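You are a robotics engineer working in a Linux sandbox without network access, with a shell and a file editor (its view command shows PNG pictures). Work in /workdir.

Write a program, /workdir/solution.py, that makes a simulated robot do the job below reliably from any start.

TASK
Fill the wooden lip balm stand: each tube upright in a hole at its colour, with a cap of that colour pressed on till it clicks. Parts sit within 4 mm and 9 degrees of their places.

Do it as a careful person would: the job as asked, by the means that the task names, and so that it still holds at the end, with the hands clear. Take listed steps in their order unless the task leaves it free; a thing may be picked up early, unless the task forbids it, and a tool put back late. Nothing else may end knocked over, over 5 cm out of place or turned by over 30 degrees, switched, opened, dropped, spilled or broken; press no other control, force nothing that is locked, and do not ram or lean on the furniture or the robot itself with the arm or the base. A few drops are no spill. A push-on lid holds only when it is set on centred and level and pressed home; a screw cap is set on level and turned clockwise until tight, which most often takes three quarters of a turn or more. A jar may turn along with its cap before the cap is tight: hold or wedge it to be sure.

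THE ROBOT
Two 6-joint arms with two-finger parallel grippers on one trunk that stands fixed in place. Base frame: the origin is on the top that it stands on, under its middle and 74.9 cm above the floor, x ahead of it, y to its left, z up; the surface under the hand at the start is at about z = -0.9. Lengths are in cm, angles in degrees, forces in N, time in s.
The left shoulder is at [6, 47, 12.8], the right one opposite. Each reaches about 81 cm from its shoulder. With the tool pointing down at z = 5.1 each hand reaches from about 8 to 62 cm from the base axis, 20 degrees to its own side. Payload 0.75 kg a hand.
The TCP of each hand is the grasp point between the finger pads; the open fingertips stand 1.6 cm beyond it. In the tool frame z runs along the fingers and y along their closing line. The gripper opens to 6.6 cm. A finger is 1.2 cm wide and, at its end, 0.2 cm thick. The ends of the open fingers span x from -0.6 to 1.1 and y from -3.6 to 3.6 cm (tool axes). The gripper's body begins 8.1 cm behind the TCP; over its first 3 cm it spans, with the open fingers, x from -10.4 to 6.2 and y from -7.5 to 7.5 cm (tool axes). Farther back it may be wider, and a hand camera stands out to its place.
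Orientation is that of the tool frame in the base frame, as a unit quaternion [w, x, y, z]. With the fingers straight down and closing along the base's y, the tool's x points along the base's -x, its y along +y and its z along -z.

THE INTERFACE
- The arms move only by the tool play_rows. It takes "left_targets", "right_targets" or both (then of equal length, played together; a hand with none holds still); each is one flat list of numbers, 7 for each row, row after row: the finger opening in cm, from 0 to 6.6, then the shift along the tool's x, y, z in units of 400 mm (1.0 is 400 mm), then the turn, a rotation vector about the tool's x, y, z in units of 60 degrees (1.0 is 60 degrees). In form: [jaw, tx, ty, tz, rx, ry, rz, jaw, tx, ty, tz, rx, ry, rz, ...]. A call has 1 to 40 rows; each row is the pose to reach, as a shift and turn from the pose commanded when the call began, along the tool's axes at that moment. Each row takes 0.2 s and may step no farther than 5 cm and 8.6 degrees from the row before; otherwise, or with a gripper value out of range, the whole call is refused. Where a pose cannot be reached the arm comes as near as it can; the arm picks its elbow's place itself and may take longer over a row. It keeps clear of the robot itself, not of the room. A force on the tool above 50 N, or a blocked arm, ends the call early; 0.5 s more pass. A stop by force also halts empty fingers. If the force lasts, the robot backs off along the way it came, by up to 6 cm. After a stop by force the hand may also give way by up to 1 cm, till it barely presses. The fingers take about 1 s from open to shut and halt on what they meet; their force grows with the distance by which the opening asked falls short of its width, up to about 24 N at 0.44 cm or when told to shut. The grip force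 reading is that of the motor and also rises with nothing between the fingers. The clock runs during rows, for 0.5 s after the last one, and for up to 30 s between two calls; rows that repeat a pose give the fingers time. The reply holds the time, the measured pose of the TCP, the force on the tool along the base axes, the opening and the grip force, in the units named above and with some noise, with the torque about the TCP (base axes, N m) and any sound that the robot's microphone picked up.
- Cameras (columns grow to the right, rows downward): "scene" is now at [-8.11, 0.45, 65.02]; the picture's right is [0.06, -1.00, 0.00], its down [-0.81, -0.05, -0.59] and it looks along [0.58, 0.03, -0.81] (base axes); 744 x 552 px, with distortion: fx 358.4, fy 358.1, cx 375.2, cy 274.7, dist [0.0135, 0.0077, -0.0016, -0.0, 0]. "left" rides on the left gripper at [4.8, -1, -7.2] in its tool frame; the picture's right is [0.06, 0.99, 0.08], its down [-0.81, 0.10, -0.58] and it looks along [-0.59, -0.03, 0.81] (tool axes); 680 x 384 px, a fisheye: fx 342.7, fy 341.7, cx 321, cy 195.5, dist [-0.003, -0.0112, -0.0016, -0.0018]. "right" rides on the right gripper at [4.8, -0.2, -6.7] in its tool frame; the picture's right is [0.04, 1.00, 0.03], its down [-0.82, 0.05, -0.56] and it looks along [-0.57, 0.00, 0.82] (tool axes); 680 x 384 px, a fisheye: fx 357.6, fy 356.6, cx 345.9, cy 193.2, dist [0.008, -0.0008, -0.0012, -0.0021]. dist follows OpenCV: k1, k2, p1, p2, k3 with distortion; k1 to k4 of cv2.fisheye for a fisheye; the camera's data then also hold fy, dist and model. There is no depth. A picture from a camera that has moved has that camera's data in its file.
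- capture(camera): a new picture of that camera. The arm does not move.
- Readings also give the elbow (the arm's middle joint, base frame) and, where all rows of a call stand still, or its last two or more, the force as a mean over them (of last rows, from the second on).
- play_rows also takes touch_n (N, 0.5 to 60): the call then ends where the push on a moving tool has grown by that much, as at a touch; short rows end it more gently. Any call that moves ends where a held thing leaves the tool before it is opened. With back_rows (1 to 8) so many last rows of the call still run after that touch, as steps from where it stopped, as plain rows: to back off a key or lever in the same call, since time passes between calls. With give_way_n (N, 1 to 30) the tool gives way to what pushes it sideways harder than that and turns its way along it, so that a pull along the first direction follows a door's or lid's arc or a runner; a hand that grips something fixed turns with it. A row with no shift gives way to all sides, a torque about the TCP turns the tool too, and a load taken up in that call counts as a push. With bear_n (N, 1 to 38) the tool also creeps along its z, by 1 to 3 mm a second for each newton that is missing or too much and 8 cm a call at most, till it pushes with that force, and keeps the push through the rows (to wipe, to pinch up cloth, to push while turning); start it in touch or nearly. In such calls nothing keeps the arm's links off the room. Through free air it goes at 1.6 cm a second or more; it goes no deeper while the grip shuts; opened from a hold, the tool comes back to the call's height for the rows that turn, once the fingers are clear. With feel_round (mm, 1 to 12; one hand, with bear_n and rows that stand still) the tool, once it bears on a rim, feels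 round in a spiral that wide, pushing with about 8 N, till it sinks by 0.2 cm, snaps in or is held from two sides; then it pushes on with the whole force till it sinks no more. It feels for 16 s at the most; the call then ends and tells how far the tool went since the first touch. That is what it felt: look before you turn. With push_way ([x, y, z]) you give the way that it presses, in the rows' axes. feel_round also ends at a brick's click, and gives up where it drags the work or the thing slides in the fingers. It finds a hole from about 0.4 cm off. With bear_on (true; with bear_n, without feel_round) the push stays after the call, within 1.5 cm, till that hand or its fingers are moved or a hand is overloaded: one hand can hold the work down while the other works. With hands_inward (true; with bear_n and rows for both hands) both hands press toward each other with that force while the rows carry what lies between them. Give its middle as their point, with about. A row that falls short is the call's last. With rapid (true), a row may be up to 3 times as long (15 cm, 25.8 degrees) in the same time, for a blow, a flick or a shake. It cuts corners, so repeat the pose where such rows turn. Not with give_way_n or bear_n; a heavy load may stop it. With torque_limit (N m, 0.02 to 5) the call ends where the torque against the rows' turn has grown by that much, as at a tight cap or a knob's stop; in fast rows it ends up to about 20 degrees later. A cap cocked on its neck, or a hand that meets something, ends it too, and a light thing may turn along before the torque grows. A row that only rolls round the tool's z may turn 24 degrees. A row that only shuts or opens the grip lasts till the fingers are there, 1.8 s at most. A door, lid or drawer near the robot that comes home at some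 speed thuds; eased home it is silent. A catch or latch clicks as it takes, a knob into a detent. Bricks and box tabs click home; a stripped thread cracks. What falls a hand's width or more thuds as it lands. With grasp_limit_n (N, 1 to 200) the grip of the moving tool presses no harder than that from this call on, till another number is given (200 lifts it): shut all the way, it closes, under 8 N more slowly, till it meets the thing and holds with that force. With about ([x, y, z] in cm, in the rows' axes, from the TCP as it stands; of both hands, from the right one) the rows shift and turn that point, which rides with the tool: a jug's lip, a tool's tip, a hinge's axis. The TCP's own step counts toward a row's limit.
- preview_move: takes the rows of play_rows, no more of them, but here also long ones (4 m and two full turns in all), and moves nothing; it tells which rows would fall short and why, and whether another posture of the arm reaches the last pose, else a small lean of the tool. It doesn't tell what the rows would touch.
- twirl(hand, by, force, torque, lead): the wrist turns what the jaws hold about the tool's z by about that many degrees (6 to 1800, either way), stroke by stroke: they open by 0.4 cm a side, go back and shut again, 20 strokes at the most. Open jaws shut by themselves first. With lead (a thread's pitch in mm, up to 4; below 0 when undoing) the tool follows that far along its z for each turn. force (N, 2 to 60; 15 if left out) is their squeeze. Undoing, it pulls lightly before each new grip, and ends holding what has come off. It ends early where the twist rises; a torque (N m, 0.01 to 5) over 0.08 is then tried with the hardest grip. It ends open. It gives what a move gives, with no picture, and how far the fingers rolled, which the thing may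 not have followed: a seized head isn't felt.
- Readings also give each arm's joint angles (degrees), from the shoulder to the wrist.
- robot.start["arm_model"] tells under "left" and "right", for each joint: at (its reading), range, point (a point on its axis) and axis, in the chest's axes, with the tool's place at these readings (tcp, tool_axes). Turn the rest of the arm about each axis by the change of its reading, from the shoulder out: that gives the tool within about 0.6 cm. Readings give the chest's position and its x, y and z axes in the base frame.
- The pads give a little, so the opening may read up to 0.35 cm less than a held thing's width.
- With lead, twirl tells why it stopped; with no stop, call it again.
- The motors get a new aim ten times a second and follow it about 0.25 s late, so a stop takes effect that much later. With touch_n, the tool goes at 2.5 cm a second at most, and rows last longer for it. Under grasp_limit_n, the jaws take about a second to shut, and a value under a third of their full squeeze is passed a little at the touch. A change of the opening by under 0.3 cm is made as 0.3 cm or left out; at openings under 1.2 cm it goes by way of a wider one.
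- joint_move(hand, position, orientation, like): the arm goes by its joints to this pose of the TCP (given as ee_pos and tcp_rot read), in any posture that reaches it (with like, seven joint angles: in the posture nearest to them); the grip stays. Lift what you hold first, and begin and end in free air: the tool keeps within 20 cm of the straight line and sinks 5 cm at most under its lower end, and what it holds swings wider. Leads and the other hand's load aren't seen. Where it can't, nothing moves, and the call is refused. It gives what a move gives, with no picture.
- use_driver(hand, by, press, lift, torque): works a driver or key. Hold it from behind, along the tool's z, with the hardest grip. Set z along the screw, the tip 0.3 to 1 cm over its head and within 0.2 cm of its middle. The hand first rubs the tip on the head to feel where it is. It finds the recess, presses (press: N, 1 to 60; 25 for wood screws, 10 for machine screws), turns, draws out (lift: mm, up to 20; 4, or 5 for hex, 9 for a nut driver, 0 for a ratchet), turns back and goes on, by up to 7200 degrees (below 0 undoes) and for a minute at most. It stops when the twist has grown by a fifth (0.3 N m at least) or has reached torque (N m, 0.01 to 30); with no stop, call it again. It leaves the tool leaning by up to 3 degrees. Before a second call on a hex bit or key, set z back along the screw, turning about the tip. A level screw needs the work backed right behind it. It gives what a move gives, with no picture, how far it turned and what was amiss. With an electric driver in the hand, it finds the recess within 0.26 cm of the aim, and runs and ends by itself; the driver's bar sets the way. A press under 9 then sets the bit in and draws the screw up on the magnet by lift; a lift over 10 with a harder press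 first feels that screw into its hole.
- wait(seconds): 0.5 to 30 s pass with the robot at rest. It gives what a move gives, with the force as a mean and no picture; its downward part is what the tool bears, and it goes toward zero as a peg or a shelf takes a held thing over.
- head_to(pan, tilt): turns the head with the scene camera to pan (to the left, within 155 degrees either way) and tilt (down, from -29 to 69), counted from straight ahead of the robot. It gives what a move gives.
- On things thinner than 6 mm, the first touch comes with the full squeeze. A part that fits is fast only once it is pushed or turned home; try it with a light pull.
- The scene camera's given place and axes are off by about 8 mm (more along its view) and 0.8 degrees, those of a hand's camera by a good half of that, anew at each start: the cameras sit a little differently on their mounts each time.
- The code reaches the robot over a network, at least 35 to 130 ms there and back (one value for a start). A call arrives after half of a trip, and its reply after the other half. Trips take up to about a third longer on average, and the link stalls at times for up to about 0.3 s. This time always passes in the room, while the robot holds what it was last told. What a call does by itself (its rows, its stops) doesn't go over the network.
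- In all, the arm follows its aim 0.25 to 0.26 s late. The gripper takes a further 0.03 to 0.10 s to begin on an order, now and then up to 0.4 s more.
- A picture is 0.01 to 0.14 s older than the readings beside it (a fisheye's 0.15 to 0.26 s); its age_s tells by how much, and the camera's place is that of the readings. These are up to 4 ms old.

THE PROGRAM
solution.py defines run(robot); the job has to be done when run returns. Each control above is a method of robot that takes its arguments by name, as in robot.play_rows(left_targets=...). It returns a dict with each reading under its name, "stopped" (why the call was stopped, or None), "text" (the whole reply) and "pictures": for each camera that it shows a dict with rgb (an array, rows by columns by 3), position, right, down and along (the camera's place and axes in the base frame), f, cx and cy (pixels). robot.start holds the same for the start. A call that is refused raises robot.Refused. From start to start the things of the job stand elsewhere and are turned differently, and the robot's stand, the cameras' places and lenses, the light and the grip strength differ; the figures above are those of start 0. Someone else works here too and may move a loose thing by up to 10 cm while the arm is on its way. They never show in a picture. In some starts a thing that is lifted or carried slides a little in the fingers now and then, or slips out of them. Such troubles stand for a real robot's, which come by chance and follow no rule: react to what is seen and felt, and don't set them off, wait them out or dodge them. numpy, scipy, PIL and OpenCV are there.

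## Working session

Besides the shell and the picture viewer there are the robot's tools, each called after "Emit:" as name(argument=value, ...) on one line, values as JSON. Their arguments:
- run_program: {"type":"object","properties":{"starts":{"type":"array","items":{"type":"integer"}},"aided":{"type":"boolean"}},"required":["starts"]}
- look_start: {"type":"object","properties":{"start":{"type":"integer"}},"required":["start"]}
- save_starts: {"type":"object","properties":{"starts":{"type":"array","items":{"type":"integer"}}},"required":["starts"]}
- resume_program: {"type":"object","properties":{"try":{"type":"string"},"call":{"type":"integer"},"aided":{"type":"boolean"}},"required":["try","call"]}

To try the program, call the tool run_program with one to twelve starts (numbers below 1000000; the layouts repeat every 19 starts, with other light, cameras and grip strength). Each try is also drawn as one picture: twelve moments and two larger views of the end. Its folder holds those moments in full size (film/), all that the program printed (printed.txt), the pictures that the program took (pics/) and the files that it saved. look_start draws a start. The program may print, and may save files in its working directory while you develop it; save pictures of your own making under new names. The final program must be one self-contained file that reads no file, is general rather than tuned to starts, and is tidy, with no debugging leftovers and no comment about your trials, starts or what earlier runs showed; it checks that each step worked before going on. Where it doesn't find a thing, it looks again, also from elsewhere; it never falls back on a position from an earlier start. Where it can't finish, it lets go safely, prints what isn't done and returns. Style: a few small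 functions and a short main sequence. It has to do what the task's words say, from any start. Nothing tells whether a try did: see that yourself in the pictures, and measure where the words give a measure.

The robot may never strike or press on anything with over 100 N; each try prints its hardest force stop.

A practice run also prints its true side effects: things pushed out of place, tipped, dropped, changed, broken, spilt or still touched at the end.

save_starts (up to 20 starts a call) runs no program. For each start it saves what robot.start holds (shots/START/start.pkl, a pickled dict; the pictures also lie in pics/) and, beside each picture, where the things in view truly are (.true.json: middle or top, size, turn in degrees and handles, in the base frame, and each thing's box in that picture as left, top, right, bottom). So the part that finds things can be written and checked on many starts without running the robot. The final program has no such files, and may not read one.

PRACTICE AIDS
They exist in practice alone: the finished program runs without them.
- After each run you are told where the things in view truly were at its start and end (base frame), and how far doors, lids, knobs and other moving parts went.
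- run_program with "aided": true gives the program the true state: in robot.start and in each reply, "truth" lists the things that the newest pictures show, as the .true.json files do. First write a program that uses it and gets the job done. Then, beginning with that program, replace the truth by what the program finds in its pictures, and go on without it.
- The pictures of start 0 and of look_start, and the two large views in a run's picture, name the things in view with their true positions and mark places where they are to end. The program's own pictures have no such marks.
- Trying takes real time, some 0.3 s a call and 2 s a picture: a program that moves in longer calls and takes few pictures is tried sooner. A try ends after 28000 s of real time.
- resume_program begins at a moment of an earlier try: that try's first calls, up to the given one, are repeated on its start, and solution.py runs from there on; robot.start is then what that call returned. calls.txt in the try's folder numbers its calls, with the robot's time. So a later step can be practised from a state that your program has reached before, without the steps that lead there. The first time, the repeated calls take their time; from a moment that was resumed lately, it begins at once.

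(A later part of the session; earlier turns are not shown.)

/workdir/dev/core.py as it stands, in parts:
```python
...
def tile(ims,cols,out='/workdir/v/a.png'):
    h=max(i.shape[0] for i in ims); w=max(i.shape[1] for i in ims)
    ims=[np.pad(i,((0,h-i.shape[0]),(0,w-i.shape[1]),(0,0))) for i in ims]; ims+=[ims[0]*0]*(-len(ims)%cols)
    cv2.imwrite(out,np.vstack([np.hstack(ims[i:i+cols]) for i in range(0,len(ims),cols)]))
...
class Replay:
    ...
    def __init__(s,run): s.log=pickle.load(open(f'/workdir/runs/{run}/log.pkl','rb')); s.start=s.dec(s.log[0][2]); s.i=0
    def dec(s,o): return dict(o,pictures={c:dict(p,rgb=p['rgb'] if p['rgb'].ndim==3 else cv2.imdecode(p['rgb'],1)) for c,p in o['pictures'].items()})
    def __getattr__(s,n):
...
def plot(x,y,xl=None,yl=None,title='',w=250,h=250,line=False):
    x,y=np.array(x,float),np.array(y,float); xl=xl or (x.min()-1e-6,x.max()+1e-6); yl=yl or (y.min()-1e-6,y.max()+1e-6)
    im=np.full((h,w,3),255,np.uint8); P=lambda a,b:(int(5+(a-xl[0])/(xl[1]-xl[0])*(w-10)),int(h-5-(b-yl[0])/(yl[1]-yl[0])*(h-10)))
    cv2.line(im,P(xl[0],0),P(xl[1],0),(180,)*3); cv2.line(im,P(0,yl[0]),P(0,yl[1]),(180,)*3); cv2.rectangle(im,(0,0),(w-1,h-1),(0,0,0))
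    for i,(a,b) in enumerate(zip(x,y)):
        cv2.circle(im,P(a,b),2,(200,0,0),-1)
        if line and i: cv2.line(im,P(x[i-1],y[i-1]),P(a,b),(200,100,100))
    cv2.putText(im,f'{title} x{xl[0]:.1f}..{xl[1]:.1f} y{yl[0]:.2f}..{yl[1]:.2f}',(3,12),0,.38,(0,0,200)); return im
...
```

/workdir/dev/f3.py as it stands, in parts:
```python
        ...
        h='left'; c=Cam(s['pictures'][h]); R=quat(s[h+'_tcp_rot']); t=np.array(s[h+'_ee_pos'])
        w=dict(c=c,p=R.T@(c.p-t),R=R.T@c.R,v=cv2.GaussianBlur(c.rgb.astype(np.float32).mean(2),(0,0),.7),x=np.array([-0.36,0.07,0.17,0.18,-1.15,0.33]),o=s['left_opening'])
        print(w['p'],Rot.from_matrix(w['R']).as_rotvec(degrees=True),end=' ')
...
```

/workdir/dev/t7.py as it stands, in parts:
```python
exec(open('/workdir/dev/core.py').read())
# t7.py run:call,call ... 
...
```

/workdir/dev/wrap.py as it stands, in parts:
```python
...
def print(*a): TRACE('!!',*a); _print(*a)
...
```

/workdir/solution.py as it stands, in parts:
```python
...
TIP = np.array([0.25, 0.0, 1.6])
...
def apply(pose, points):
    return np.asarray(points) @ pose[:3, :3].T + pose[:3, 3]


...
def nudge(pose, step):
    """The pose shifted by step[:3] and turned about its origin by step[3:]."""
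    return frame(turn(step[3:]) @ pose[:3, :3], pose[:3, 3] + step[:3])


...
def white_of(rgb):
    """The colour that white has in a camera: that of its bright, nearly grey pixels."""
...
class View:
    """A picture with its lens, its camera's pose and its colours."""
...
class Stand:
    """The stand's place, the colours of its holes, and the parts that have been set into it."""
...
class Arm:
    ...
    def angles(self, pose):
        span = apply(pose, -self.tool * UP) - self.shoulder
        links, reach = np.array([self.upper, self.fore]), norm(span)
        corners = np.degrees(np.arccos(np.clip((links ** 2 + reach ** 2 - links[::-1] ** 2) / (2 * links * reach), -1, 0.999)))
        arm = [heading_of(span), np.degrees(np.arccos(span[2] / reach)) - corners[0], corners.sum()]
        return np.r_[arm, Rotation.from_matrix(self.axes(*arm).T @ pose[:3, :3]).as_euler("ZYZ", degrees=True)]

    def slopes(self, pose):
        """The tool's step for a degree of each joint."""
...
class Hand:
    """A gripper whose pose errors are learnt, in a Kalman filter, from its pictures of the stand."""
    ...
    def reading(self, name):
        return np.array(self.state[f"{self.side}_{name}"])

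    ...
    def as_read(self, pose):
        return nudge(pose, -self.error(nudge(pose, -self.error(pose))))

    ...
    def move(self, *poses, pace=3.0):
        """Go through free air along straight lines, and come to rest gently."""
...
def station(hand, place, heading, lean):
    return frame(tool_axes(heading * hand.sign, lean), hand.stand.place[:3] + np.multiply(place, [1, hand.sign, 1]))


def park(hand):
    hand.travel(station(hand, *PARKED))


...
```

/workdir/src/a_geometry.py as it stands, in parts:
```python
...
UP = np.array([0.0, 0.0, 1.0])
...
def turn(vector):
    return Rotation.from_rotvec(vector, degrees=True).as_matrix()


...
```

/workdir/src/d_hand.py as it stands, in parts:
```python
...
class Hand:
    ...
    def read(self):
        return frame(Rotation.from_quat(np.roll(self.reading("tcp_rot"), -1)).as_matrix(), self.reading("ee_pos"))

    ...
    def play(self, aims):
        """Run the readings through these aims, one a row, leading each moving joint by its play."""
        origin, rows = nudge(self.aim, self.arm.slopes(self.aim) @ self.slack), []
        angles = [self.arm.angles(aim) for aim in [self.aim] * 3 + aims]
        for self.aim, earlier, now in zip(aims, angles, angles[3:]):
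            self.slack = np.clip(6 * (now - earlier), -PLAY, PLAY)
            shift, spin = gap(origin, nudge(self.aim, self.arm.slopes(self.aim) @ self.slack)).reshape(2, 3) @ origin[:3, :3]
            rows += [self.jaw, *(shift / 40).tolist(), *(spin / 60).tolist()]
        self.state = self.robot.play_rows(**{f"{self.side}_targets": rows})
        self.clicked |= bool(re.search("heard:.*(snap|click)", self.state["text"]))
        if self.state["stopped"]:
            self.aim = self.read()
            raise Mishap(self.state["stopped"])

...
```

View /workdir/v/a.png

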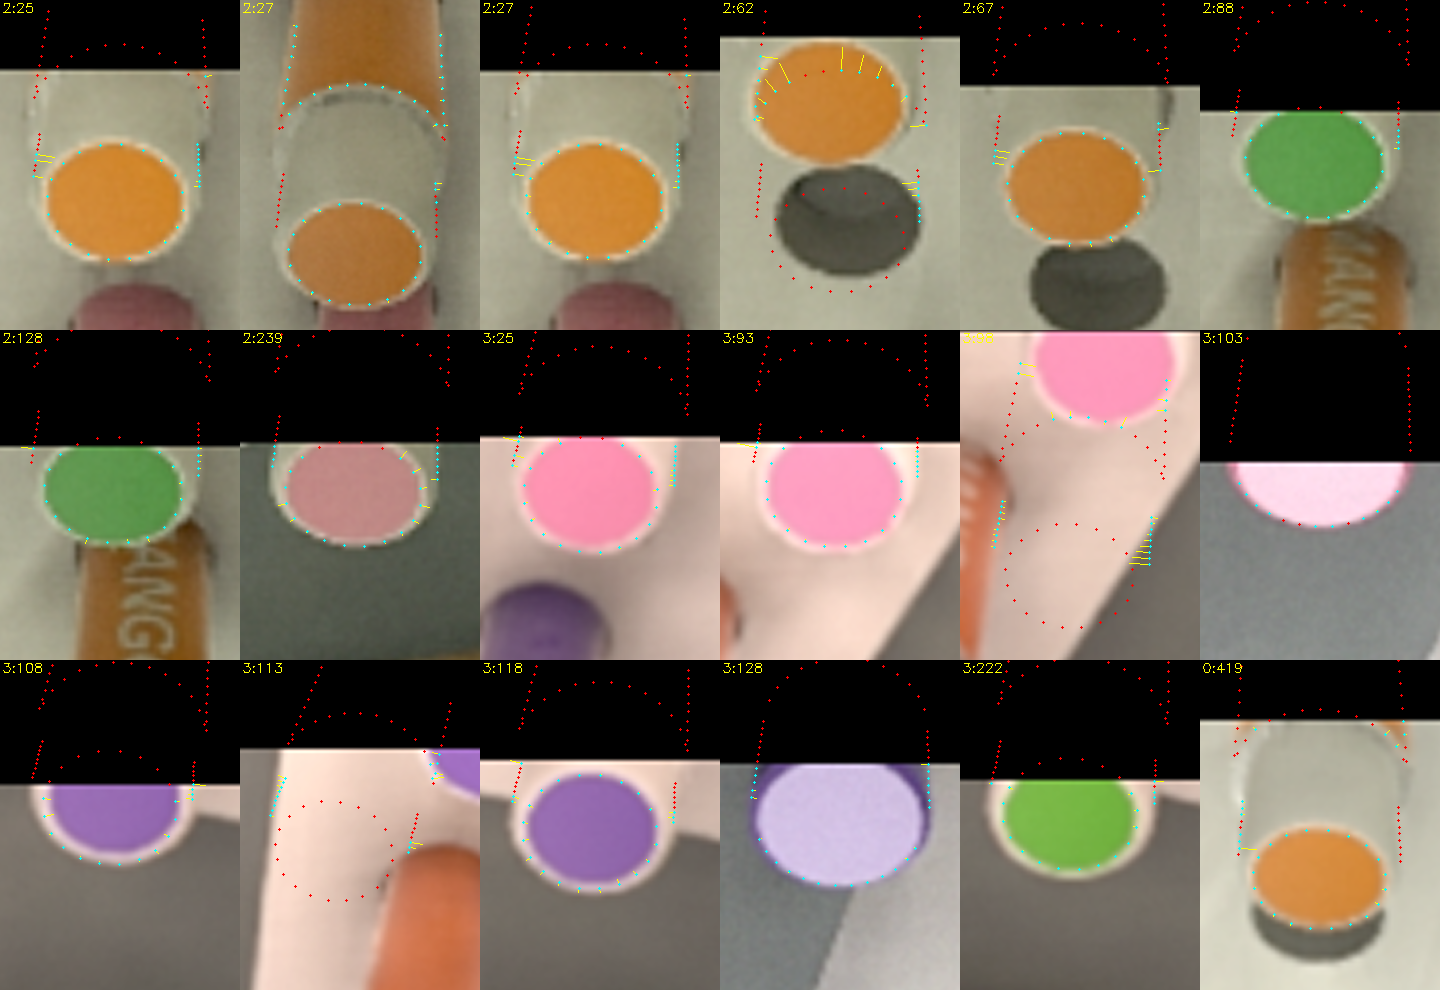

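```bash
cd /workdir && cat > dev/t14.py <<'E'
exec(open('/workdir/dev/core.py').read())
# drops: where they happened, next scene picture
ims=[]
for run in sys.argv[1:]:
    r=Replay(run)
    for i,(n,kw,o) in enumerate(r.log):
        if o.get('stopped'):
            side='left' if 'left_targets' in kw else 'right'
            j=max(k for k in range(i) if r.log[k][0]=='play_rows' and side+'_targets' in r.log[k][1])
            print(run,i,side,o['stopped'][:60],'from',r.log[j][2][side+'_ee_pos'],'at',o[side+'_ee_pos'],o[side+'_opening'],[l for l in o['text'].split('\n') if 'heard' in l])
            for k in range(i,len(r.log)):
                if 'scene' in r.log[k][2]['pictures']:
                    im=r.dec(r.log[k][2])['pictures']['scene']['rgb'][215:365,190:590,::-1]; im=cv2.resize(im,None,fx=2,fy=2,interpolation=cv2.INTER_CUBIC); cv2.putText(im,f'{run} {k}',(3,14),0,.5,(0,255,255)); ims.append(im); break
tile(ims,2)
E
python dev/t14.py 009_start0 009_start1 009_start2 009_start3 009_start4 009_start5; for s in 1 4; do echo "#### $s"; grep -v -E "press|plan|loose|edges" runs/009_start$s/trace.txt | grep -B14 -E "tube does not go in|cap 2: the cap does not|cap 6: the cap does not|cap 5: the cap or" | cut -c1-150 | head -70; done
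```

```text
009_start0 35 left stopped in row 5 (left hand): the held thing left the tool;  from [28.1, 17.1, 8.32] at [28.58, 15.47, 15.93] 0.0 []
009_start1 109 left stopped in row 12 (left hand): the held thing left the tool; from [36.25, 22.49, 7.52] at [30.8, 0.26, 14.33] 0.0 []
009_start1 864 right stopped in row 9 (right hand): the held thing left the tool; from [27.87, -27.06, 5.0] at [28.6, -16.4, 15.24] 0.0 ['heard: thud']
009_start2 83 right stopped in row 13 (right hand): the held thing left the tool from [31.63, -32.76, 4.56] at [32.46, -8.79, 14.77] 0.0 ['heard: thud']
009_start2 730 right stopped in row 7 (right hand): the held thing left the tool; from [24.7, -14.98, 5.35] at [25.88, -12.93, 15.43] 0.0 ['heard: thud']
009_start4 314 left stopped in row 5 (left hand): the held thing left the tool;  from [26.81, 28.76, 8.11] at [27.33, 25.26, 15.3] 0.0 []
009_start4 587 right stopped in row 12 (right hand): the held thing left the tool from [26.05, -33.85, 5.39] at [27.5, -14.95, 15.06] 0.0 ['heard: thud']
#### 1
341 close [36.01 17.61  6.88] [0.94 0.44]
346 gripped 1.4 [-0.93 -0.1  -0.71]
351 sight [-0.11 -0.02  1.14] [-0.04 -0.1  -0.02] [0.65 0.09] [0.73 0.44] [0.73 1.  ]
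356 sight [0.03 0.02 0.52] [-0.02  0.01  0.01] [0.5  0.19] [0.72 0.45] [0.6  0.77]
365 stalled [ 0.11 -0.12  0.06] [ 1.  -0.5  5.8]
368 sight [0.18 0.23 0.9 ] [ 0.03 -0.02 -0.04] [ 0.19 -0.42] [0.76 0.42] [0.63 1.  ]
372 sight [ 0.1  -0.06  0.63] [-0.01 -0.02  0.05] [0.6  0.38] [0.71 0.45] [0.67 0.8 ]
379 stalled [ 0.14 -0.08  0.13] [ 0.8 -0.7  0.3]
382 sight [0.   0.14 1.17] [-0.01  0.06 -0.01] [-0.21 -0.38] [0.77 0.45] [0.7 1. ]
385 sight [0.11 0.   1.09] [-0.01 -0.02  0.01] [-0.23  0.19] [0.7  0.47] [0.77 1.  ]
385 stalled [0.11 0.   1.09] [ 0.  -0.5  0.8]
388 sight [-0.07 -0.12  1.43] [ 0.02 -0.01  0.01] [0.05 0.29] [0.7  0.46] [0.9 1. ]
392 sight [-0.05  0.06  0.55] [-0.06  0.05  0.02] [ 0.02 -0.05] [0.68 0.49] [0.6  0.77]
399 stalled [ 0.06 -0.09  0.2 ] [0.2 1.  3.3]
400 !! tube 6: the tube does not go in
--
745 close [ 33.1  -36.82   2.09] [1.   0.98]
749 gripped 1.58 [0.05 0.05 0.51]
754 sight [-0.06 -0.29  0.31] [0.18 0.01 0.13] [0.1  2.82] [0.68 0.48] [0.54 0.85]
760 sight [-0.   -0.01  0.46] [-0.05  0.02  0.01] [0.33 0.1 ] [0.64 0.5 ] [0.69 0.87]
770 stalled [ 0.04 -0.   -0.34] [ 0.4 -0.2  0.5]
773 sight [-0.05  0.04  1.37] [ 0.05 -0.04 -0.01] [0.16 0.01] [0.68 0.5 ] [0.87 0.97]
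779 sight [-0.07  0.05  0.61] [0.   0.02 0.  ] [ 0.11 -0.43] [0.66 0.5 ] [0.72 0.92]
781 stalled [ 0.03 -0.    0.39] [0.9 0.2 1.8]
784 sight [ 0.07 -0.25  1.16] [ 0.02  0.   -0.03] [0.81 1.52] [0.64 0.28] [0.77 0.97]
787 sight [0.09 0.02 1.08] [0.   0.01 0.04] [-0.01  0.7 ] [0.62 0.44] [0.79 0.96]
787 stalled [0.09 0.02 1.08] [1.  0.5 0.8]
790 sight [-0.16  0.22  1.52] [-0.02  0.01  0.  ] [-0.02 -1.81] [0.66 0.5 ] [0.87 0.96]
795 sight [0.08 0.04 0.7 ] [-0.04 -0.03  0.01] [-0.73 -2.05] [0.68 0.52] [0.76 0.94]
796 stalled [ 0.08 -0.03  0.5 ] [-0.3 -0.1  0.6]
797 !! cap 2: the cap does not go in
#### 4
520 gripped 1.62 [ 0.11 -0.03  0.42]
525 sight [-0.17 -0.24  0.8 ] [ 0.   -0.   -0.03] [-1.07  1.16] [0.52 0.42] [0.65 0.25]
528 sight [-0.05  0.01  0.71] [-0.01  0.01  0.04] [-1.09  1.26] [0.5  0.48] [0.66 0.25]
544 check [ 0.05  0.02 -0.05  0.44  0.08 -0.  ] [0.88]
546 ===== cap 4
549 recognise cap rose [ 0.08 -0.05 -0.21] [0.54]
551 close [32.84 -1.88  5.06] [0.12 0.56]
551 !! cap 5: the part is gone
553 ===== cap 4
556 recognise cap rose [ 0.96 -0.17  0.05] [0.54]
558 close [28.12 -1.83  5.28] [0.58 0.56]
562 gripped 1.42 [ 0.09 -0.05  0.38]
567 sight [0.19 0.31 2.12] [ 0.03 -0.07 -0.06] [0.79 0.32] [0.12 0.04] [0.56 0.45]
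567 sight [0.07 1.07 3.54] [ 0.07  0.22 -1.65] [-20.51  32.72] [0.06 0.  ] [0.56 0.45]
567 !! cap 5: the cap or its seat cannot be made out
--
594 close [ 29.01 -17.09   2.18] [0.96 0.92]
598 gripped 1.57 [0.11 0.04 0.47]
603 sight [-0.18 -0.07  1.37] [-0.03 -0.01  0.17] [-1.1   0.51] [0.56 0.62] [0.75 0.38]
607 sight [-0.11 -0.04  0.59] [ 0.06 -0.    0.09] [ 1.35 -1.49] [0.38 0.58] [0.69 0.34]
616 stalled [ 0.05  0.11 -0.09] [-1.4 -1.2  8.8]
619 sight [-0.01 -0.06  1.11] [-0.04  0.02 -0.  ] [ 0.93 -1.8 ] [0.32 0.6 ] [0.72 0.39]
623 sight [-0.    0.06  0.65] [-0.01 -0.01 -0.02] [ 1.28 -2.47] [0.28 0.58] [0.73 0.37]
631 stalled [ 0.    0.15 -0.05] [-0.4  0.8  7.9]
634 sight [-0.07  0.06  1.35] [ 0.01  0.03 -0.02] [ 0.35 -0.88] [0.36 0.54] [0.72 0.39]
638 sight [-0.02 -0.    0.51] [ 0.04 -0.01  0.  ] [0.34 0.75] [0.4  0.58] [0.66 0.32]
647 stalled [0.07 0.09 0.02] [ 0.4 -1.   5.6]
650 sight [0.08 0.15 1.29] [-0.07 -0.   -0.01] [ 0.28 -0.66] [0.38 0.6 ] [0.75 0.35]
654 sight [-0.03 -0.03  0.58] [0.11 0.   0.01] [-1.26  1.87] [0.3  0.52] [0.7  0.28]
658 stalled [0.13 0.22 0.12] [-0.5  1.2  6.1]
659 !! cap 6: the cap does not go in
```

View /workdir/v/a.png

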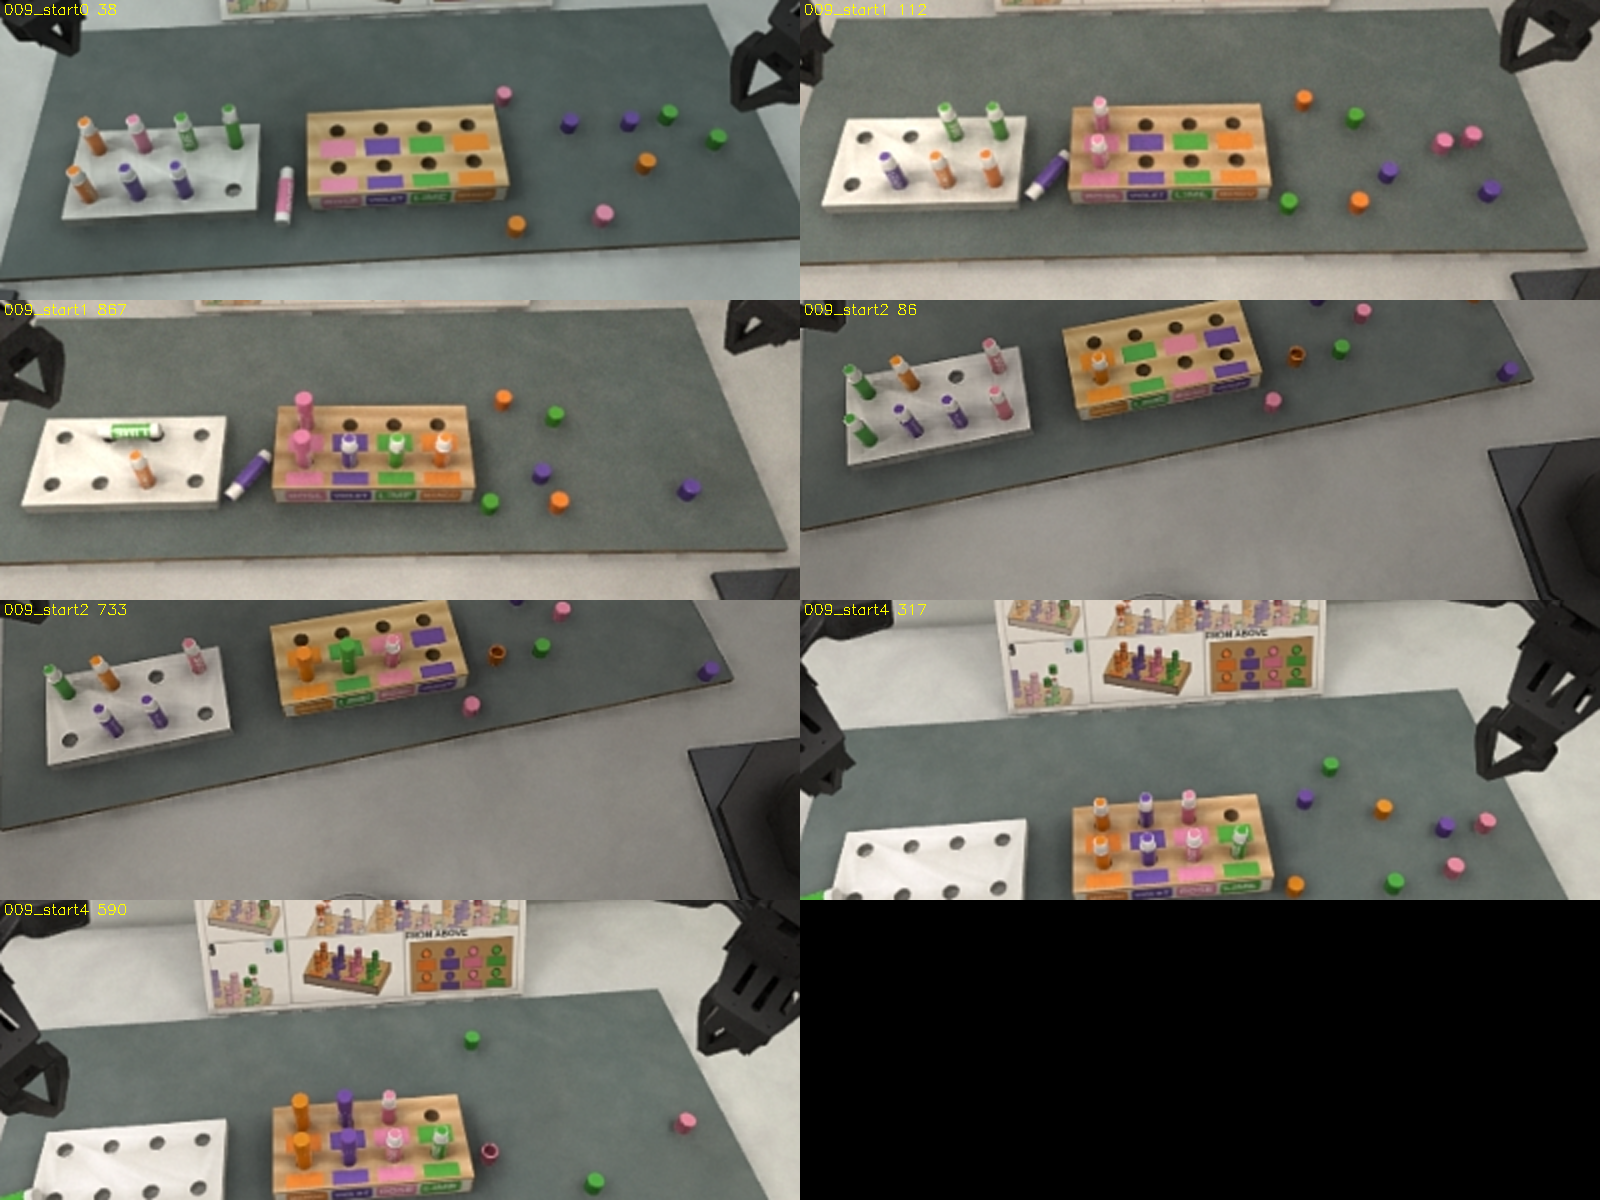

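```bash
cd /workdir && cat > dev/t15.py <<'E'
exec(open('/workdir/dev/core.py').read())
# record the steps of lower() in a replay
run=sys.argv[1]
g={}; exec(open(f'/workdir/runs/{run}/solution.py').read(),g); g['Rec']=lambda r:r; r=Replay(run); g['print']=lambda *a,**k:None
H=g['Hand']; lo=H.lower; pl=H.play; out=[]; cur=[None]; cmd={}
def lower(self,pose,point=TIP,step=.6,within=.05):
    cur[0]=(apply(self.as_read(pose),point),point,step,r.i); o=lo(self,pose,point,step,within); cur[0]=None; return o
def play(self,aims):
    q0=self.reading('joint angles'); a0=self.arm.angles(self.aim)+self.slack; p0=self.arm.angles(self.read())
    pl(self,aims)
    d=dict(i=r.i,side=self.side,n=len(aims),F=self.reading('contact_force'),dq=self.arm.angles(self.read())-p0,dc=self.arm.angles(self.aim)+self.slack-a0,lag=self.read()[2,3]-self.aim[2,3],q=p0,lower=cur[0] is not None)
    if cur[0] is not None: d.update(miss=cur[0][0]-apply(self.read(),cur[0][1]),step=cur[0][2],first=cur[0][3])
    out.append(d)
H.lower=lower; H.play=play; g['run'](r); pickle.dump(out,open(f'/workdir/runs/{run}/steps.pkl','wb'))
E
for s in 0 2 4; do python dev/t15.py 009_start$s & python dev/t15.py 009_start$((s+1)); wait; done
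cat > dev/t16.py <<'E'
exec(open('/workdir/dev/core.py').read())
S=pickle.load(open(f'/workdir/runs/{sys.argv[1]}/steps.pkl','rb'))
for d in S:
    if int(sys.argv[2])<=d['i']<=int(sys.argv[3]): print(d['i'],d['n'],d.get('step','-'),'miss',d.get('miss',''),'dc',d['dc'][:5],'dq',d['dq'][:5],'lag %.2f'%d['lag'],'F',d['F'][2])
E
python dev/t16.py 009_start0 322 372;  python - <<'E'
exec(open('/workdir/dev/core.py').read())
for s in range(6):
    S=pickle.load(open(f'/workdir/runs/009_start{s}/steps.pkl','rb'))
    for side in ('left','right'):
        F=np.array([d['F'] for d in S if d['lower'] and d['side']==side and d['step'] in (.6,.2)]); print(s,side,len(F),F.mean(0),F.std(0),np.percentile(F[:,2],[0,5,95,99,100]))
E
```

```text
322 18 - miss  dc [-24.88  29.75 -48.47  17.3    4.48] dq [-24.94  30.43 -48.95  18.1    4.94] lag -0.47 F -0.4
325 5 - miss  dc [-0.96 -0.96  1.85  2.44 -2.47] dq [-0.92 -0.46  1.73  2.04 -2.19] lag -0.45 F -0.3
326 1 0.6 miss [ 0.06  0.01 -0.07] dc [-0.    0.31  0.53  0.24 -0.44] dq [ 0.01 -0.01  0.03  0.04 -0.25] lag 0.07 F 0.0
329 1 0.2 miss [-0.02  0.03 -0.26] dc [ 0.    0.4   0.2   0.07 -0.33] dq [ 0.   -0.01  0.37  0.05 -0.59] lag 0.12 F 0.4
330 1 0.2 miss [-0.03  0.04 -0.09] dc [-0.    0.12  0.2  -0.13 -0.24] dq [-0.    0.05  0.28  0.01 -0.44] lag 0.16 F 0.4
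331 1 0.2 miss [ 0.   -0.01 -0.04] dc [-0.   -0.25  0.05 -0.02  0.01] dq [ 0.02  0.    0.07 -0.07  0.06] lag 0.20 F 0.3
332 1 0.25 miss [ 0.    0.01 -0.73] dc [ 0.    0.44  0.26 -0.08 -0.42] dq [-0.03  0.05  0.04  0.02 -0.11] lag 0.39 F 0.8
333 1 0.25 miss [-0.04 -0.01 -0.59] dc [ 0.    0.15  0.23 -0.02 -0.38] dq [ 0.03  0.04  0.23  0.02 -0.36] lag 0.50 F 1.5
334 8 - miss  dc [ 0.01 -1.85 -1.45  0.22  1.76] dq [ 0.01 -0.82 -1.16  0.43  1.74] lag 0.11 F 0.1
337 1 0.6 miss [-0.01  0.02 -0.32] dc [-0.    0.88  1.07 -0.38 -0.87] dq [ 0.    0.    1.02 -0.39 -1.22] lag 0.13 F 0.7
338 1 0.6 miss [ 0.    0.05 -0.23] dc [ 0.    0.18  0.32 -0.04 -0.46] dq [-0.03  0.09  0.02  0.   -0.12] lag 0.37 F 0.7
339 1 0.6 miss [0.05 0.   0.16] dc [-0.    0.13  0.21  0.16 -0.26] dq [-0.03  0.3   0.19  0.02 -0.22] lag 0.21 F 1.0
342 1 0.2 miss [ 0.02 -0.04 -0.08] dc [ 0.    0.12  0.19 -0.09 -0.34] dq [ 0.05  0.19 -0.08 -0.11  0.11] lag 0.26 F 0.8
343 1 0.2 miss [-0.07 -0.05  0.2 ] dc [-0.   -0.14  0.09 -0.06 -0.24] dq [-0.02  0.01  0.63  0.22 -0.95] lag 0.05 F 0.5
344 1 0.2 miss [-0.05  0.01  0.19] dc [-0.   -0.35 -0.45 -0.21 -0.01] dq [-0.01 -0.02  0.05 -0.15 -0.17] lag 0.05 F -0.2
345 1 0.2 miss [ 0.08 -0.06  0.25] dc [ 0.   -0.    0.   -0.08  0.23] dq [ 0.03 -0.    0.04 -0.29  0.29] lag 0.01 F -1.3
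346 1 0.2 miss [ 0.08 -0.06  0.24] dc [-0.    0.   -0.    0.18 -0.36] dq [ 0.   -0.01 -0.01  0.    0.02] lag -0.01 F -0.3
347 1 0.2 miss [-0.08 -0.08  0.22] dc [-0.    0.   -0.    0.06 -0.2 ] dq [-0.03  0.03 -0.05  0.49 -0.12] lag -0.02 F -1.2
348 1 0.25 miss [-0.08  0.17 -0.65] dc [-0.    0.7   0.68 -0.47 -0.43] dq [-0.03  0.02 -0.13 -0.37 -0.36] lag 0.33 F 2.3
349 1 0.25 miss [-0.1   0.12 -0.58] dc [-0.    0.16  0.23  0.18  0.1 ] dq [ 0.01 -0.01  0.14  0.08 -0.1 ] lag 0.57 F 9.3
350 8 - miss  dc [ 0.05 -1.8  -1.82  0.22  2.39] dq [ 0.04 -0.55 -1.41 -0.06  2.33] lag -0.09 F -0.4
353 1 0.6 miss [ 0.05 -0.14 -0.03] dc [-0.    0.87  1.03 -0.09 -0.87] dq [ 0.    0.02  1.04  0.09 -0.92] lag 0.03 F 1.7
354 1 0.6 miss [ 0.1  -0.14 -0.01] dc [-0.   -0.26  0.04 -0.11 -0.4 ] dq [ 0.01 -0.06  0.17 -0.16 -0.13] lag 0.04 F -0.6
355 1 0.6 miss [-0.03  0.02 -0.08] dc [-0.   -0.01 -0.03 -0.03 -0.44] dq [-0.05  0.03 -0.08  0.2  -0.41] lag 0.11 F -0.2
358 1 0.2 miss [-0.12  0.22 -0.42] dc [ 0.    0.47  0.31 -0.1  -0.21] dq [ 0.03  0.07  0.04 -0.31 -0.56] lag 0.32 F 0.9
359 1 0.2 miss [ 0.18 -0.09 -0.02] dc [-0.    0.12  0.19  0.2   0.35] dq [-0.04  0.11  0.34 -0.09  0.53] lag 0.19 F -0.7
360 1 0.2 miss [-0.09  0.04 -0.09] dc [ 0.   -0.28 -0.04  0.21 -0.62] dq [ 0.03  0.01 -0.01  0.32 -0.64] lag 0.28 F 0.2
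361 1 0.2 miss [-0.07  0.02 -0.  ] dc [ 0.    0.08  0.12 -0.25  0.23] dq [ 0.01  0.06  0.05 -0.05  0.  ] lag 0.28 F 0.1
362 1 0.2 miss [ 0.09 -0.15  0.09] dc [ 0.   -0.26 -0.41 -0.1   0.1 ] dq [-0.03 -0.05  0.14  0.    0.37] lag 0.21 F -0.5
363 1 0.2 miss [ 0.01  0.07 -0.01] dc [-0.    0.   -0.   -0.05 -0.51] dq [ 0.07 -0.02  0.02 -0.4  -0.56] lag 0.26 F -0.5
364 1 0.2 miss [ 0.04 -0.02  0.01] dc [ 0.   -0.    0.    0.24  0.27] dq [-0.03  0.04 -0.13  0.17  0.38] lag 0.25 F -0.2
365 1 0.25 miss [-0.11  0.13 -0.67] dc [ 0.    0.7   0.68 -0.15 -0.61] dq [-0.06  0.11  0.08  0.19 -0.68] lag 0.42 F 0.7
366 8 - miss  dc [ 0.21 -1.52 -1.97 -0.27  3.03] dq [ 0.03 -0.52 -1.54 -0.48  2.88] lag -0.01 F -0.4
369 1 0.6 miss [-0.01  0.02 -0.52] dc [-0.    0.89  1.06  0.47 -1.21] dq [ 0.01  0.05  0.34  0.54 -0.75] lag 0.41 F 0.4
372 6 - miss  dc [ 0.35 -0.79 -1.21 -0.78  1.19] dq [ 0.42 -0.01 -0.55 -0.96  0.8 ] lag 0.10 F 0.4
0 left 78 [-0.06  0.01  0.22] [0.69 0.94 0.77] [-1.6  -1.03  1.43  1.75  1.9 ]
0 right 109 [0.04 0.12 0.52] [0.66 0.89 0.71] [-1.4  -0.7   1.5   1.79  2.9 ]
1 left 64 [-0.26  0.36  0.41] [0.7  1.25 1.73] [-1.2  -0.9   1.5   6.15 12.7 ]
1 right 228 [-0.07  0.02  0.91] [0.86 1.   2.45] [-2.2  -0.66  2.23 10.44 25.1 ]
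2 left 19 [ 0.31 -0.19  0.67] [0.64 0.95 0.58] [-0.6  -0.33  1.33  1.55  1.6 ]
2 right 201 [-0.13  0.    1.08] [0.74 0.85 2.23] [-1.5 -0.7  2.4 12.5 15.4]
3 left 49 [ 0.25 -0.22  0.26] [0.68 0.83 0.82] [-1.5  -1.06  1.4   1.8   1.9 ]
3 right 129 [-0.11 -0.14  1.42] [0.79 1.37 2.69] [-1.3  -0.66  6.96 13.37 14.  ]
4 left 68 [-0.28  0.17  0.21] [0.7  1.08 0.71] [-1.5  -0.93  1.3   1.63  1.7 ]
4 right 100 [-0.    0.08  0.61] [0.65 0.9  1.15] [-1.1  -0.8   1.6   5.13  8.2 ]
5 left 79 [-0.29  0.36  0.45] [0.75 1.03 1.28] [-1.4  -1.02  1.52  4.52  9.2 ]
5 right 62 [-0.02 -0.08  0.54] [0.59 1.05 0.93] [-1.8  -0.8   1.59  2.83  4.6 ]
```

```bash
cd /workdir && cat > dev/t17.py <<'E'
exec(open('/workdir/dev/core.py').read())
ims=[]
for s,side in ((0,'left'),(0,'right'),(1,'right'),(4,'right')):
    S=[d for d in pickle.load(open(f'/workdir/runs/009_start{s}/steps.pkl','rb')) if d['side']==side]
    seqs=[[]]
    for d in S:
        if d['lower'] and d['step'] in (.6,.2) and d['F'][2]<2.5: seqs[-1].append(d)
        elif seqs[-1]: seqs.append([])
    X=[];Y=[];D=[]
    for q in seqs:
        if len(q)<6: continue
        dq=np.array([d['dq'] for d in q]); dc=np.array([d['dc'] for d in q]); e=np.cumsum(dq-dc,0)[1:]; e-=e.mean(0)
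        X+=list(dq[1:]-e); Y+=list(dq[1:])
    X=np.array(X);Y=np.array(Y)
    for j in range(5): ims.append(plot(X[:,j],Y[:,j],(-1,1),(-1,1),f'{s}{side[0]} j{j}',280,280))
tile(ims,5)
r=Replay('009_start0')
for i in range(337,366):
    o=r.log[i][2]; print(i,r.log[i][0],o.get('time'),o.get('left_joint angles'),o.get('left_ee_pos'),o.get('left_elbow'))
E
python dev/t17.py
```

```text
337 play_rows 419.8 [57.0, 31.0, 0.0, 74.6, 6.7, 50.5, -23.9] [35.9, -2.24, 9.19] [17.21, 29.79, 35.4]
338 play_rows 420.6 [57.0, 31.1, 0.0, 74.6, 6.7, 50.4, -23.9] [35.89, -2.27, 9.1] [17.18, 29.7, 35.41]
339 play_rows 421.4 [57.0, 31.4, 0.0, 74.8, 6.8, 50.2, -24.1] [35.85, -2.25, 8.71] [17.3, 29.6, 35.31]
340 capture None None None None
341 capture None None None None
342 play_rows 422.8 [57.0, 31.6, 0.0, 74.8, 6.7, 50.2, -24.1] [35.86, -2.23, 8.56] [17.31, 29.61, 35.21]
343 play_rows 423.5 [57.0, 31.6, 0.0, 75.5, 6.6, 49.1, -24.1] [35.92, -2.2, 8.27] [17.31, 29.61, 35.21]
344 play_rows 424.4 [57.0, 31.6, 0.0, 75.5, 6.8, 48.9, -24.4] [35.9, -2.25, 8.28] [17.31, 29.61, 35.21]
345 play_rows 425.1 [57.0, 31.6, 0.0, 75.5, 6.9, 49.3, -24.4] [35.8, -2.19, 8.23] [17.31, 29.61, 35.21]
346 play_rows 425.9 [57.0, 31.6, 0.0, 75.5, 6.9, 49.4, -24.4] [35.8, -2.19, 8.24] [17.31, 29.61, 35.21]
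347 play_rows 426.8 [57.0, 31.6, 0.0, 75.5, 6.6, 49.2, -24.4] [35.92, -2.18, 8.25] [17.31, 29.61, 35.21]
348 play_rows 427.6 [57.0, 31.6, 0.0, 75.4, 7.0, 48.8, -24.3] [35.92, -2.39, 8.37] [17.31, 29.61, 35.21]
349 play_rows 428.5 [57.0, 31.6, 0.0, 75.6, 6.9, 48.7, -24.4] [35.93, -2.34, 8.3] [17.31, 29.61, 35.21]
350 play_rows 430.7 [57.0, 31.1, 0.0, 74.1, 6.8, 51.1, -24.8] [35.87, -2.32, 9.44] [17.21, 29.71, 35.39]
351 capture None None None None
352 capture None None None None
353 play_rows 432.0 [57.0, 31.1, 0.0, 75.1, 6.8, 50.1, -24.4] [35.81, -2.14, 8.88] [17.21, 29.71, 35.39]
354 play_rows 432.8 [57.0, 31.1, 0.0, 75.1, 6.9, 50.1, -24.4] [35.77, -2.13, 8.86] [17.21, 29.71, 35.39]
355 play_rows 433.6 [57.0, 31.1, 0.0, 75.1, 6.9, 49.6, -24.4] [35.87, -2.26, 8.93] [17.21, 29.71, 35.39]
356 capture None None None None
357 capture None None None None
358 play_rows 434.9 [57.0, 31.1, 0.0, 75.3, 7.0, 48.9, -24.4] [35.93, -2.41, 8.92] [17.21, 29.71, 35.39]
359 play_rows 435.7 [57.0, 31.2, 0.0, 75.5, 7.2, 49.7, -24.7] [35.68, -2.17, 8.52] [17.31, 29.69, 35.38]
360 play_rows 436.5 [57.0, 31.3, 0.0, 75.5, 6.9, 49.0, -24.7] [35.9, -2.27, 8.59] [17.31, 29.69, 35.38]
361 play_rows 437.3 [57.0, 31.3, 0.0, 75.7, 6.9, 48.8, -24.7] [35.88, -2.25, 8.5] [17.31, 29.69, 35.38]
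362 play_rows 438.1 [57.0, 31.3, 0.0, 75.7, 7.0, 49.3, -24.7] [35.75, -2.12, 8.41] [17.31, 29.69, 35.38]
363 play_rows 438.9 [57.0, 31.3, 0.0, 75.7, 7.3, 48.9, -24.7] [35.83, -2.28, 8.51] [17.31, 29.69, 35.38]
364 play_rows 439.8 [57.0, 31.3, 0.0, 75.7, 7.1, 49.1, -24.7] [35.8, -2.22, 8.49] [17.31, 29.69, 35.38]
365 play_rows 440.6 [57.0, 31.4, 0.0, 75.8, 7.1, 48.5, -24.7] [35.9, -2.35, 8.41] [17.29, 29.61, 35.32]
```

View /workdir/v/a.png

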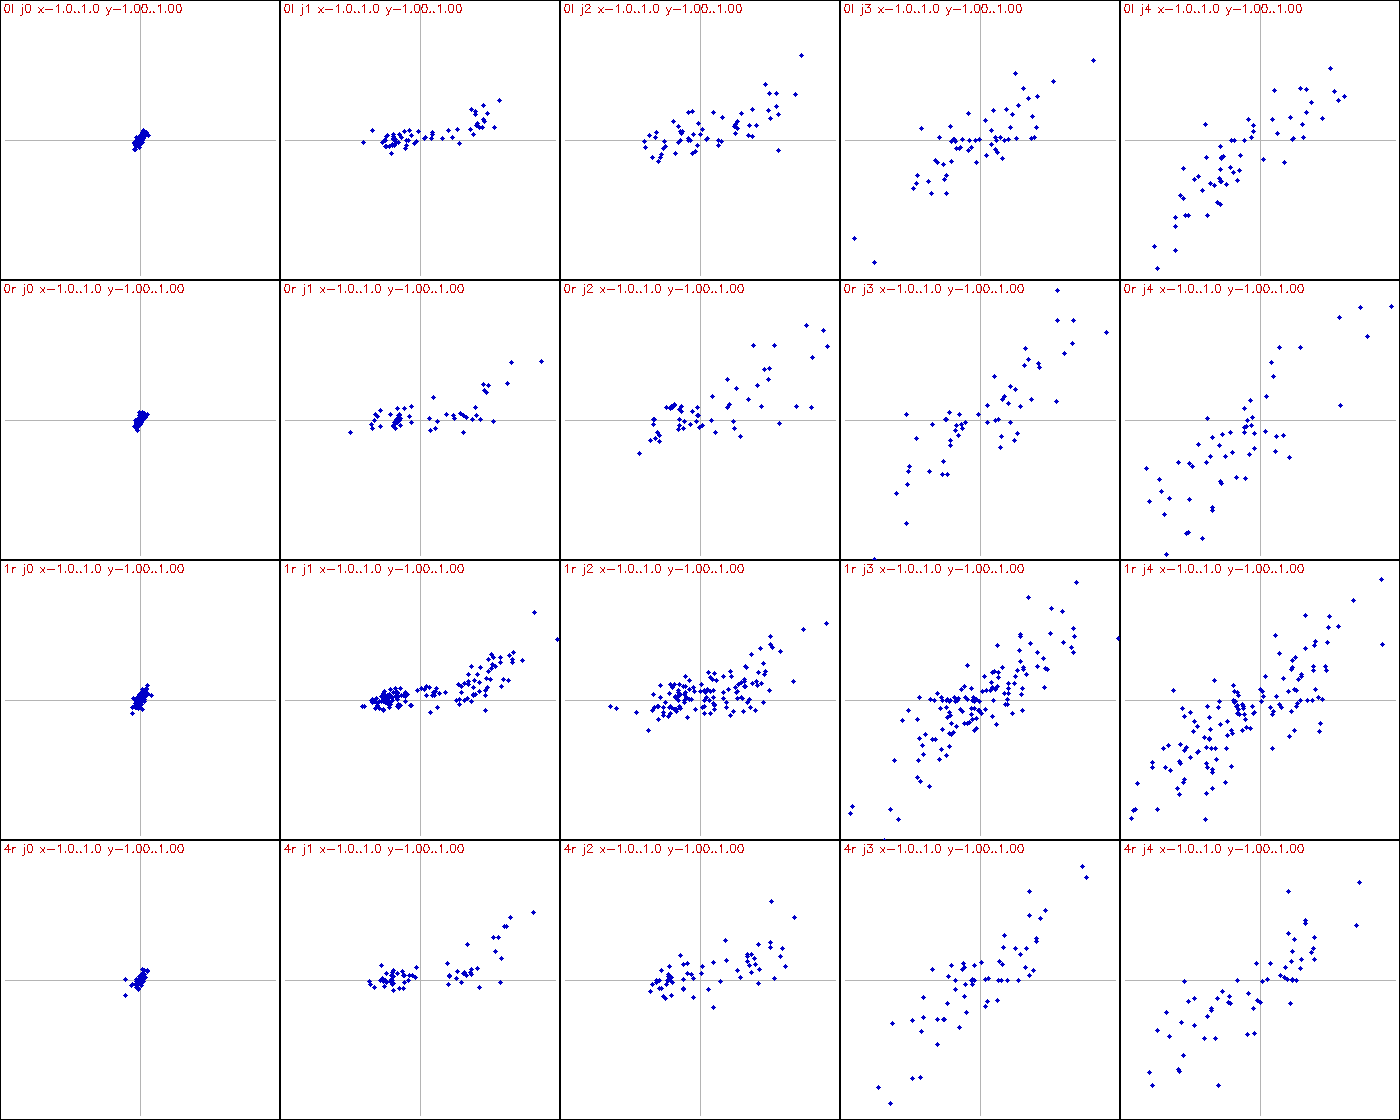

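```bash
cd /workdir && cat > dev/e8.py <<'E'

def run(robot):
    stand=Stand(View(robot.start["pictures"]["scene"],white_of(robot.start["pictures"]["scene"]["rgb"])))
    h=Hand(robot,'left',stand); o=Hand(robot,'right',stand); park(o)
    h.move(station(h,[0,3,10],-60,20)); out=[]; cmd=[h.aim]
    def go(tag,dq,n,hold=0):
        c=cmd[0]; st=h.arm.slopes(c)@dq; rows=[]
        for k in list(range(1,n+1))+[n]*hold:
            sh,sp=(st*k/n).reshape(2,3)@c[:3,:3]; rows+=[6.6,*(sh/40).tolist(),*(sp/60).tolist()]
        h.state=robot.play_rows(left_targets=rows); cmd[0]=nudge(c,st); out.append((tag,np.array(dq),cmd[0],h.read(),h.reading('joint angles'),h.arm.slopes(c)))
    for step,n,cnt in ((.05,1,14),(.2,1,5),(.2,4,5)):
        for rep in range(2 if step<.1 else 6):
            for k in range(cnt): go(f'w{step}_{n}',np.array([0,0,0,1,1,0])*step*(-1)**rep,n)
    for step,n,cnt in ((.08,1,30),(.25,1,14),(.25,4,14)):
        for rep in range(1 if step<.1 else 2):
            go('up',np.linalg.solve(h.arm.slopes(cmd[0]),[0,0,step*cnt,0,0,0]),6)
            for k in range(cnt): go(f'd{step}_{n}',np.linalg.solve(h.arm.slopes(cmd[0]),[0,0,-step,0,0,0]),n)
    import pickle; pickle.dump(out,open('out.pkl','wb'))
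def TRACE(*a): pass
E
cat src/*.py dev/e8.py > solution.py
```

```text
(no output)
```

Emit:
run_program(starts=[0,1], aided=true)

```text
start 0: the program ran to its end; ended at 191 s after 181 calls; force stops 0; side effects: none; picture: runs/010_start0/film.png
truly, at the start (base frame, cm): rose balm tube middle [28.1, 17.1, 3.5], turned 14.0 degrees; rose balm tube middle [32.7, 27.3, 3.5], turned 150.0 degrees; violet balm tube middle [27.5, 21.8, 3.5], turned 28.0 degrees; violet balm tube middle [26.9, 26.6, 3.5], turned 140.0 degrees; lime balm tube middle [33.8, 17.8, 3.5], turned 111.0 degrees; lime balm tube middle [33.2, 22.5, 3.5], turned -63.0 degrees; mango balm tube middle [26.3, 31.4, 3.5], turned -19.0 degrees; mango balm tube middle [32.1, 32.1, 3.5], turned 175.0 degrees; balm cap middle [42.5, -11.2, 0.9], turned 94.0 degrees; balm cap middle [27.8, -20.5, 0.9], turned -136.0 degrees; balm cap middle [39.8, -24.9, 0.9], turned 77.0 degrees; balm cap middle [39.2, -18.3, 0.9], turned -162.0 degrees; balm cap middle [37.9, -33.8, 0.9], turned 51.0 degrees; balm cap middle [41.0, -29.2, 0.9], turned 141.0 degrees; balm cap middle [34.4, -25.7, 0.9], turned -36.0 degrees; balm cap middle [26.0, -11.7, 0.9], turned -66.0 degrees
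truly, at the end (base frame, cm): rose balm tube middle [28.1, 17.1, 3.5], turned 14.0 degrees; rose balm tube middle [32.7, 27.3, 3.5], turned 150.0 degrees; violet balm tube middle [27.5, 21.8, 3.5], turned 28.0 degrees; violet balm tube middle [26.9, 26.6, 3.5], turned 140.0 degrees; lime balm tube middle [33.8, 17.8, 3.5], turned 111.0 degrees; lime balm tube middle [33.2, 22.5, 3.5], turned -63.0 degrees; mango balm tube middle [26.3, 31.4, 3.5], turned -19.0 degrees; mango balm tube middle [32.1, 32.1, 3.5], turned 175.0 degrees; balm cap middle [42.5, -11.2, 0.9], turned 94.0 degrees; balm cap middle [27.8, -20.5, 0.9], turned -136.0 degrees; balm cap middle [39.8, -24.9, 0.9], turned 77.0 degrees; balm cap middle [39.2, -18.3, 0.9], turned -162.0 degrees; balm cap middle [37.9, -33.8, 0.9], turned 51.0 degrees; balm cap middle [41.0, -29.2, 0.9], turned 141.0 degrees; balm cap middle [34.4, -25.7, 0.9], turned -36.0 degrees; balm cap middle [26.0, -11.7, 0.9], turned -66.0 degrees

start 1: the program ran to its end; ended at 182 s after 181 calls; force stops 0; side effects: none; picture: runs/010_start1/film.png
truly, at the start (base frame, cm): rose balm tube middle [30.6, 27.5, 3.6], turned -160.0 degrees; rose balm tube middle [36.3, 27.2, 3.6], turned -43.0 degrees; violet balm tube middle [36.0, 22.4, 3.6], turned -123.0 degrees; violet balm tube middle [30.3, 22.8, 3.6], turned -73.0 degrees; lime balm tube middle [35.8, 17.6, 3.6], turned -49.0 degrees; lime balm tube middle [35.5, 12.9, 3.6], turned 114.0 degrees; mango balm tube middle [30.0, 18.0, 3.6], turned -75.0 degrees; mango balm tube middle [29.7, 13.2, 3.6], turned 20.0 degrees; balm cap middle [31.1, -33.8, 1.0], turned -19.0 degrees; balm cap middle [31.7, -37.0, 1.0], turned -120.0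 degrees; balm cap middle [28.0, -27.2, 1.0], turned 36.0 degrees; balm cap middle [25.0, -36.6, 1.0], turned 137.0 degrees; balm cap middle [25.1, -16.3, 1.0], turned 120.0 degrees; balm cap middle [35.1, -25.5, 1.0], turned 163.0 degrees; balm cap middle [24.7, -23.3, 1.0], turned -66.0 degrees; balm cap middle [37.9, -20.5, 1.0], turned 118.0 degrees
truly, at the end (base frame, cm): rose balm tube middle [30.6, 27.5, 3.6], turned -160.0 degrees; rose balm tube middle [36.3, 27.2, 3.6], turned -43.0 degrees; violet balm tube middle [36.0, 22.4, 3.6], turned -123.0 degrees; violet balm tube middle [30.3, 22.8, 3.6], turned -73.0 degrees; lime balm tube middle [35.8, 17.6, 3.6], turned -49.0 degrees; lime balm tube middle [35.5, 12.9, 3.6], turned 114.0 degrees; mango balm tube middle [30.0, 18.0, 3.6], turned -75.0 degrees; mango balm tube middle [29.7, 13.2, 3.6], turned 20.0 degrees; balm cap middle [31.1, -33.8, 1.0], turned -19.0 degrees; balm cap middle [31.7, -37.0, 1.0], turned -120.0 degrees; balm cap middle [28.0, -27.2, 1.0], turned 36.0 degrees; balm cap middle [25.0, -36.6, 1.0], turned 137.0 degrees; balm cap middle [25.1, -16.3, 1.0], turned 120.0 degrees; balm cap middle [35.1, -25.5, 1.0], turned 163.0 degrees; balm cap middle [24.7, -23.3, 1.0], turned -66.0 degrees; balm cap middle [37.9, -20.5, 1.0], turned 118.0 degrees
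```

```bash
cd /workdir && cat > dev/t18.py <<'E'
exec(open('/workdir/dev/core.py').read())
ims=[]
for s in (0,1):
    O=pickle.load(open(f'/workdir/runs/010_start{s}/out.pkl','rb'))
    for tag in ('w0.05_1','w0.2_1','w0.2_4'):
        o=[x for x in O if x[0]==tag]; c=np.cumsum([x[1] for x in o],0); J=o[0][5][:3,3:5]
        q=np.array([np.linalg.lstsq(J,x[3][:3,3]-o[0][3][:3,3],rcond=None)[0] for x in o])
        for j in (0,1): ims.append(plot(c[:,3+j],q[:,j],(-.1,1.1),(-.4,1.1),f'{tag} {j}',260,260,line=True))
    for tag in ('d0.08_1','d0.25_1','d0.25_4'):
        o=[x for x in O if x[0]==tag]; P=np.array([x[3][:3,3] for x in o])@turn(-60*UP); P-=P.mean(0); C=np.array([x[2][2,3] for x in o]); C-=C.mean()
        ims.append(plot(P[:,0],P[:,2],(-.4,.4),None,tag+' r',260,260,line=True)); ims.append(plot(P[:,1],P[:,2],(-.4,.4),None,tag+' t',260,260,line=True))
tile(ims,6)
E
python dev/t18.py
```

```text
(no output)
```

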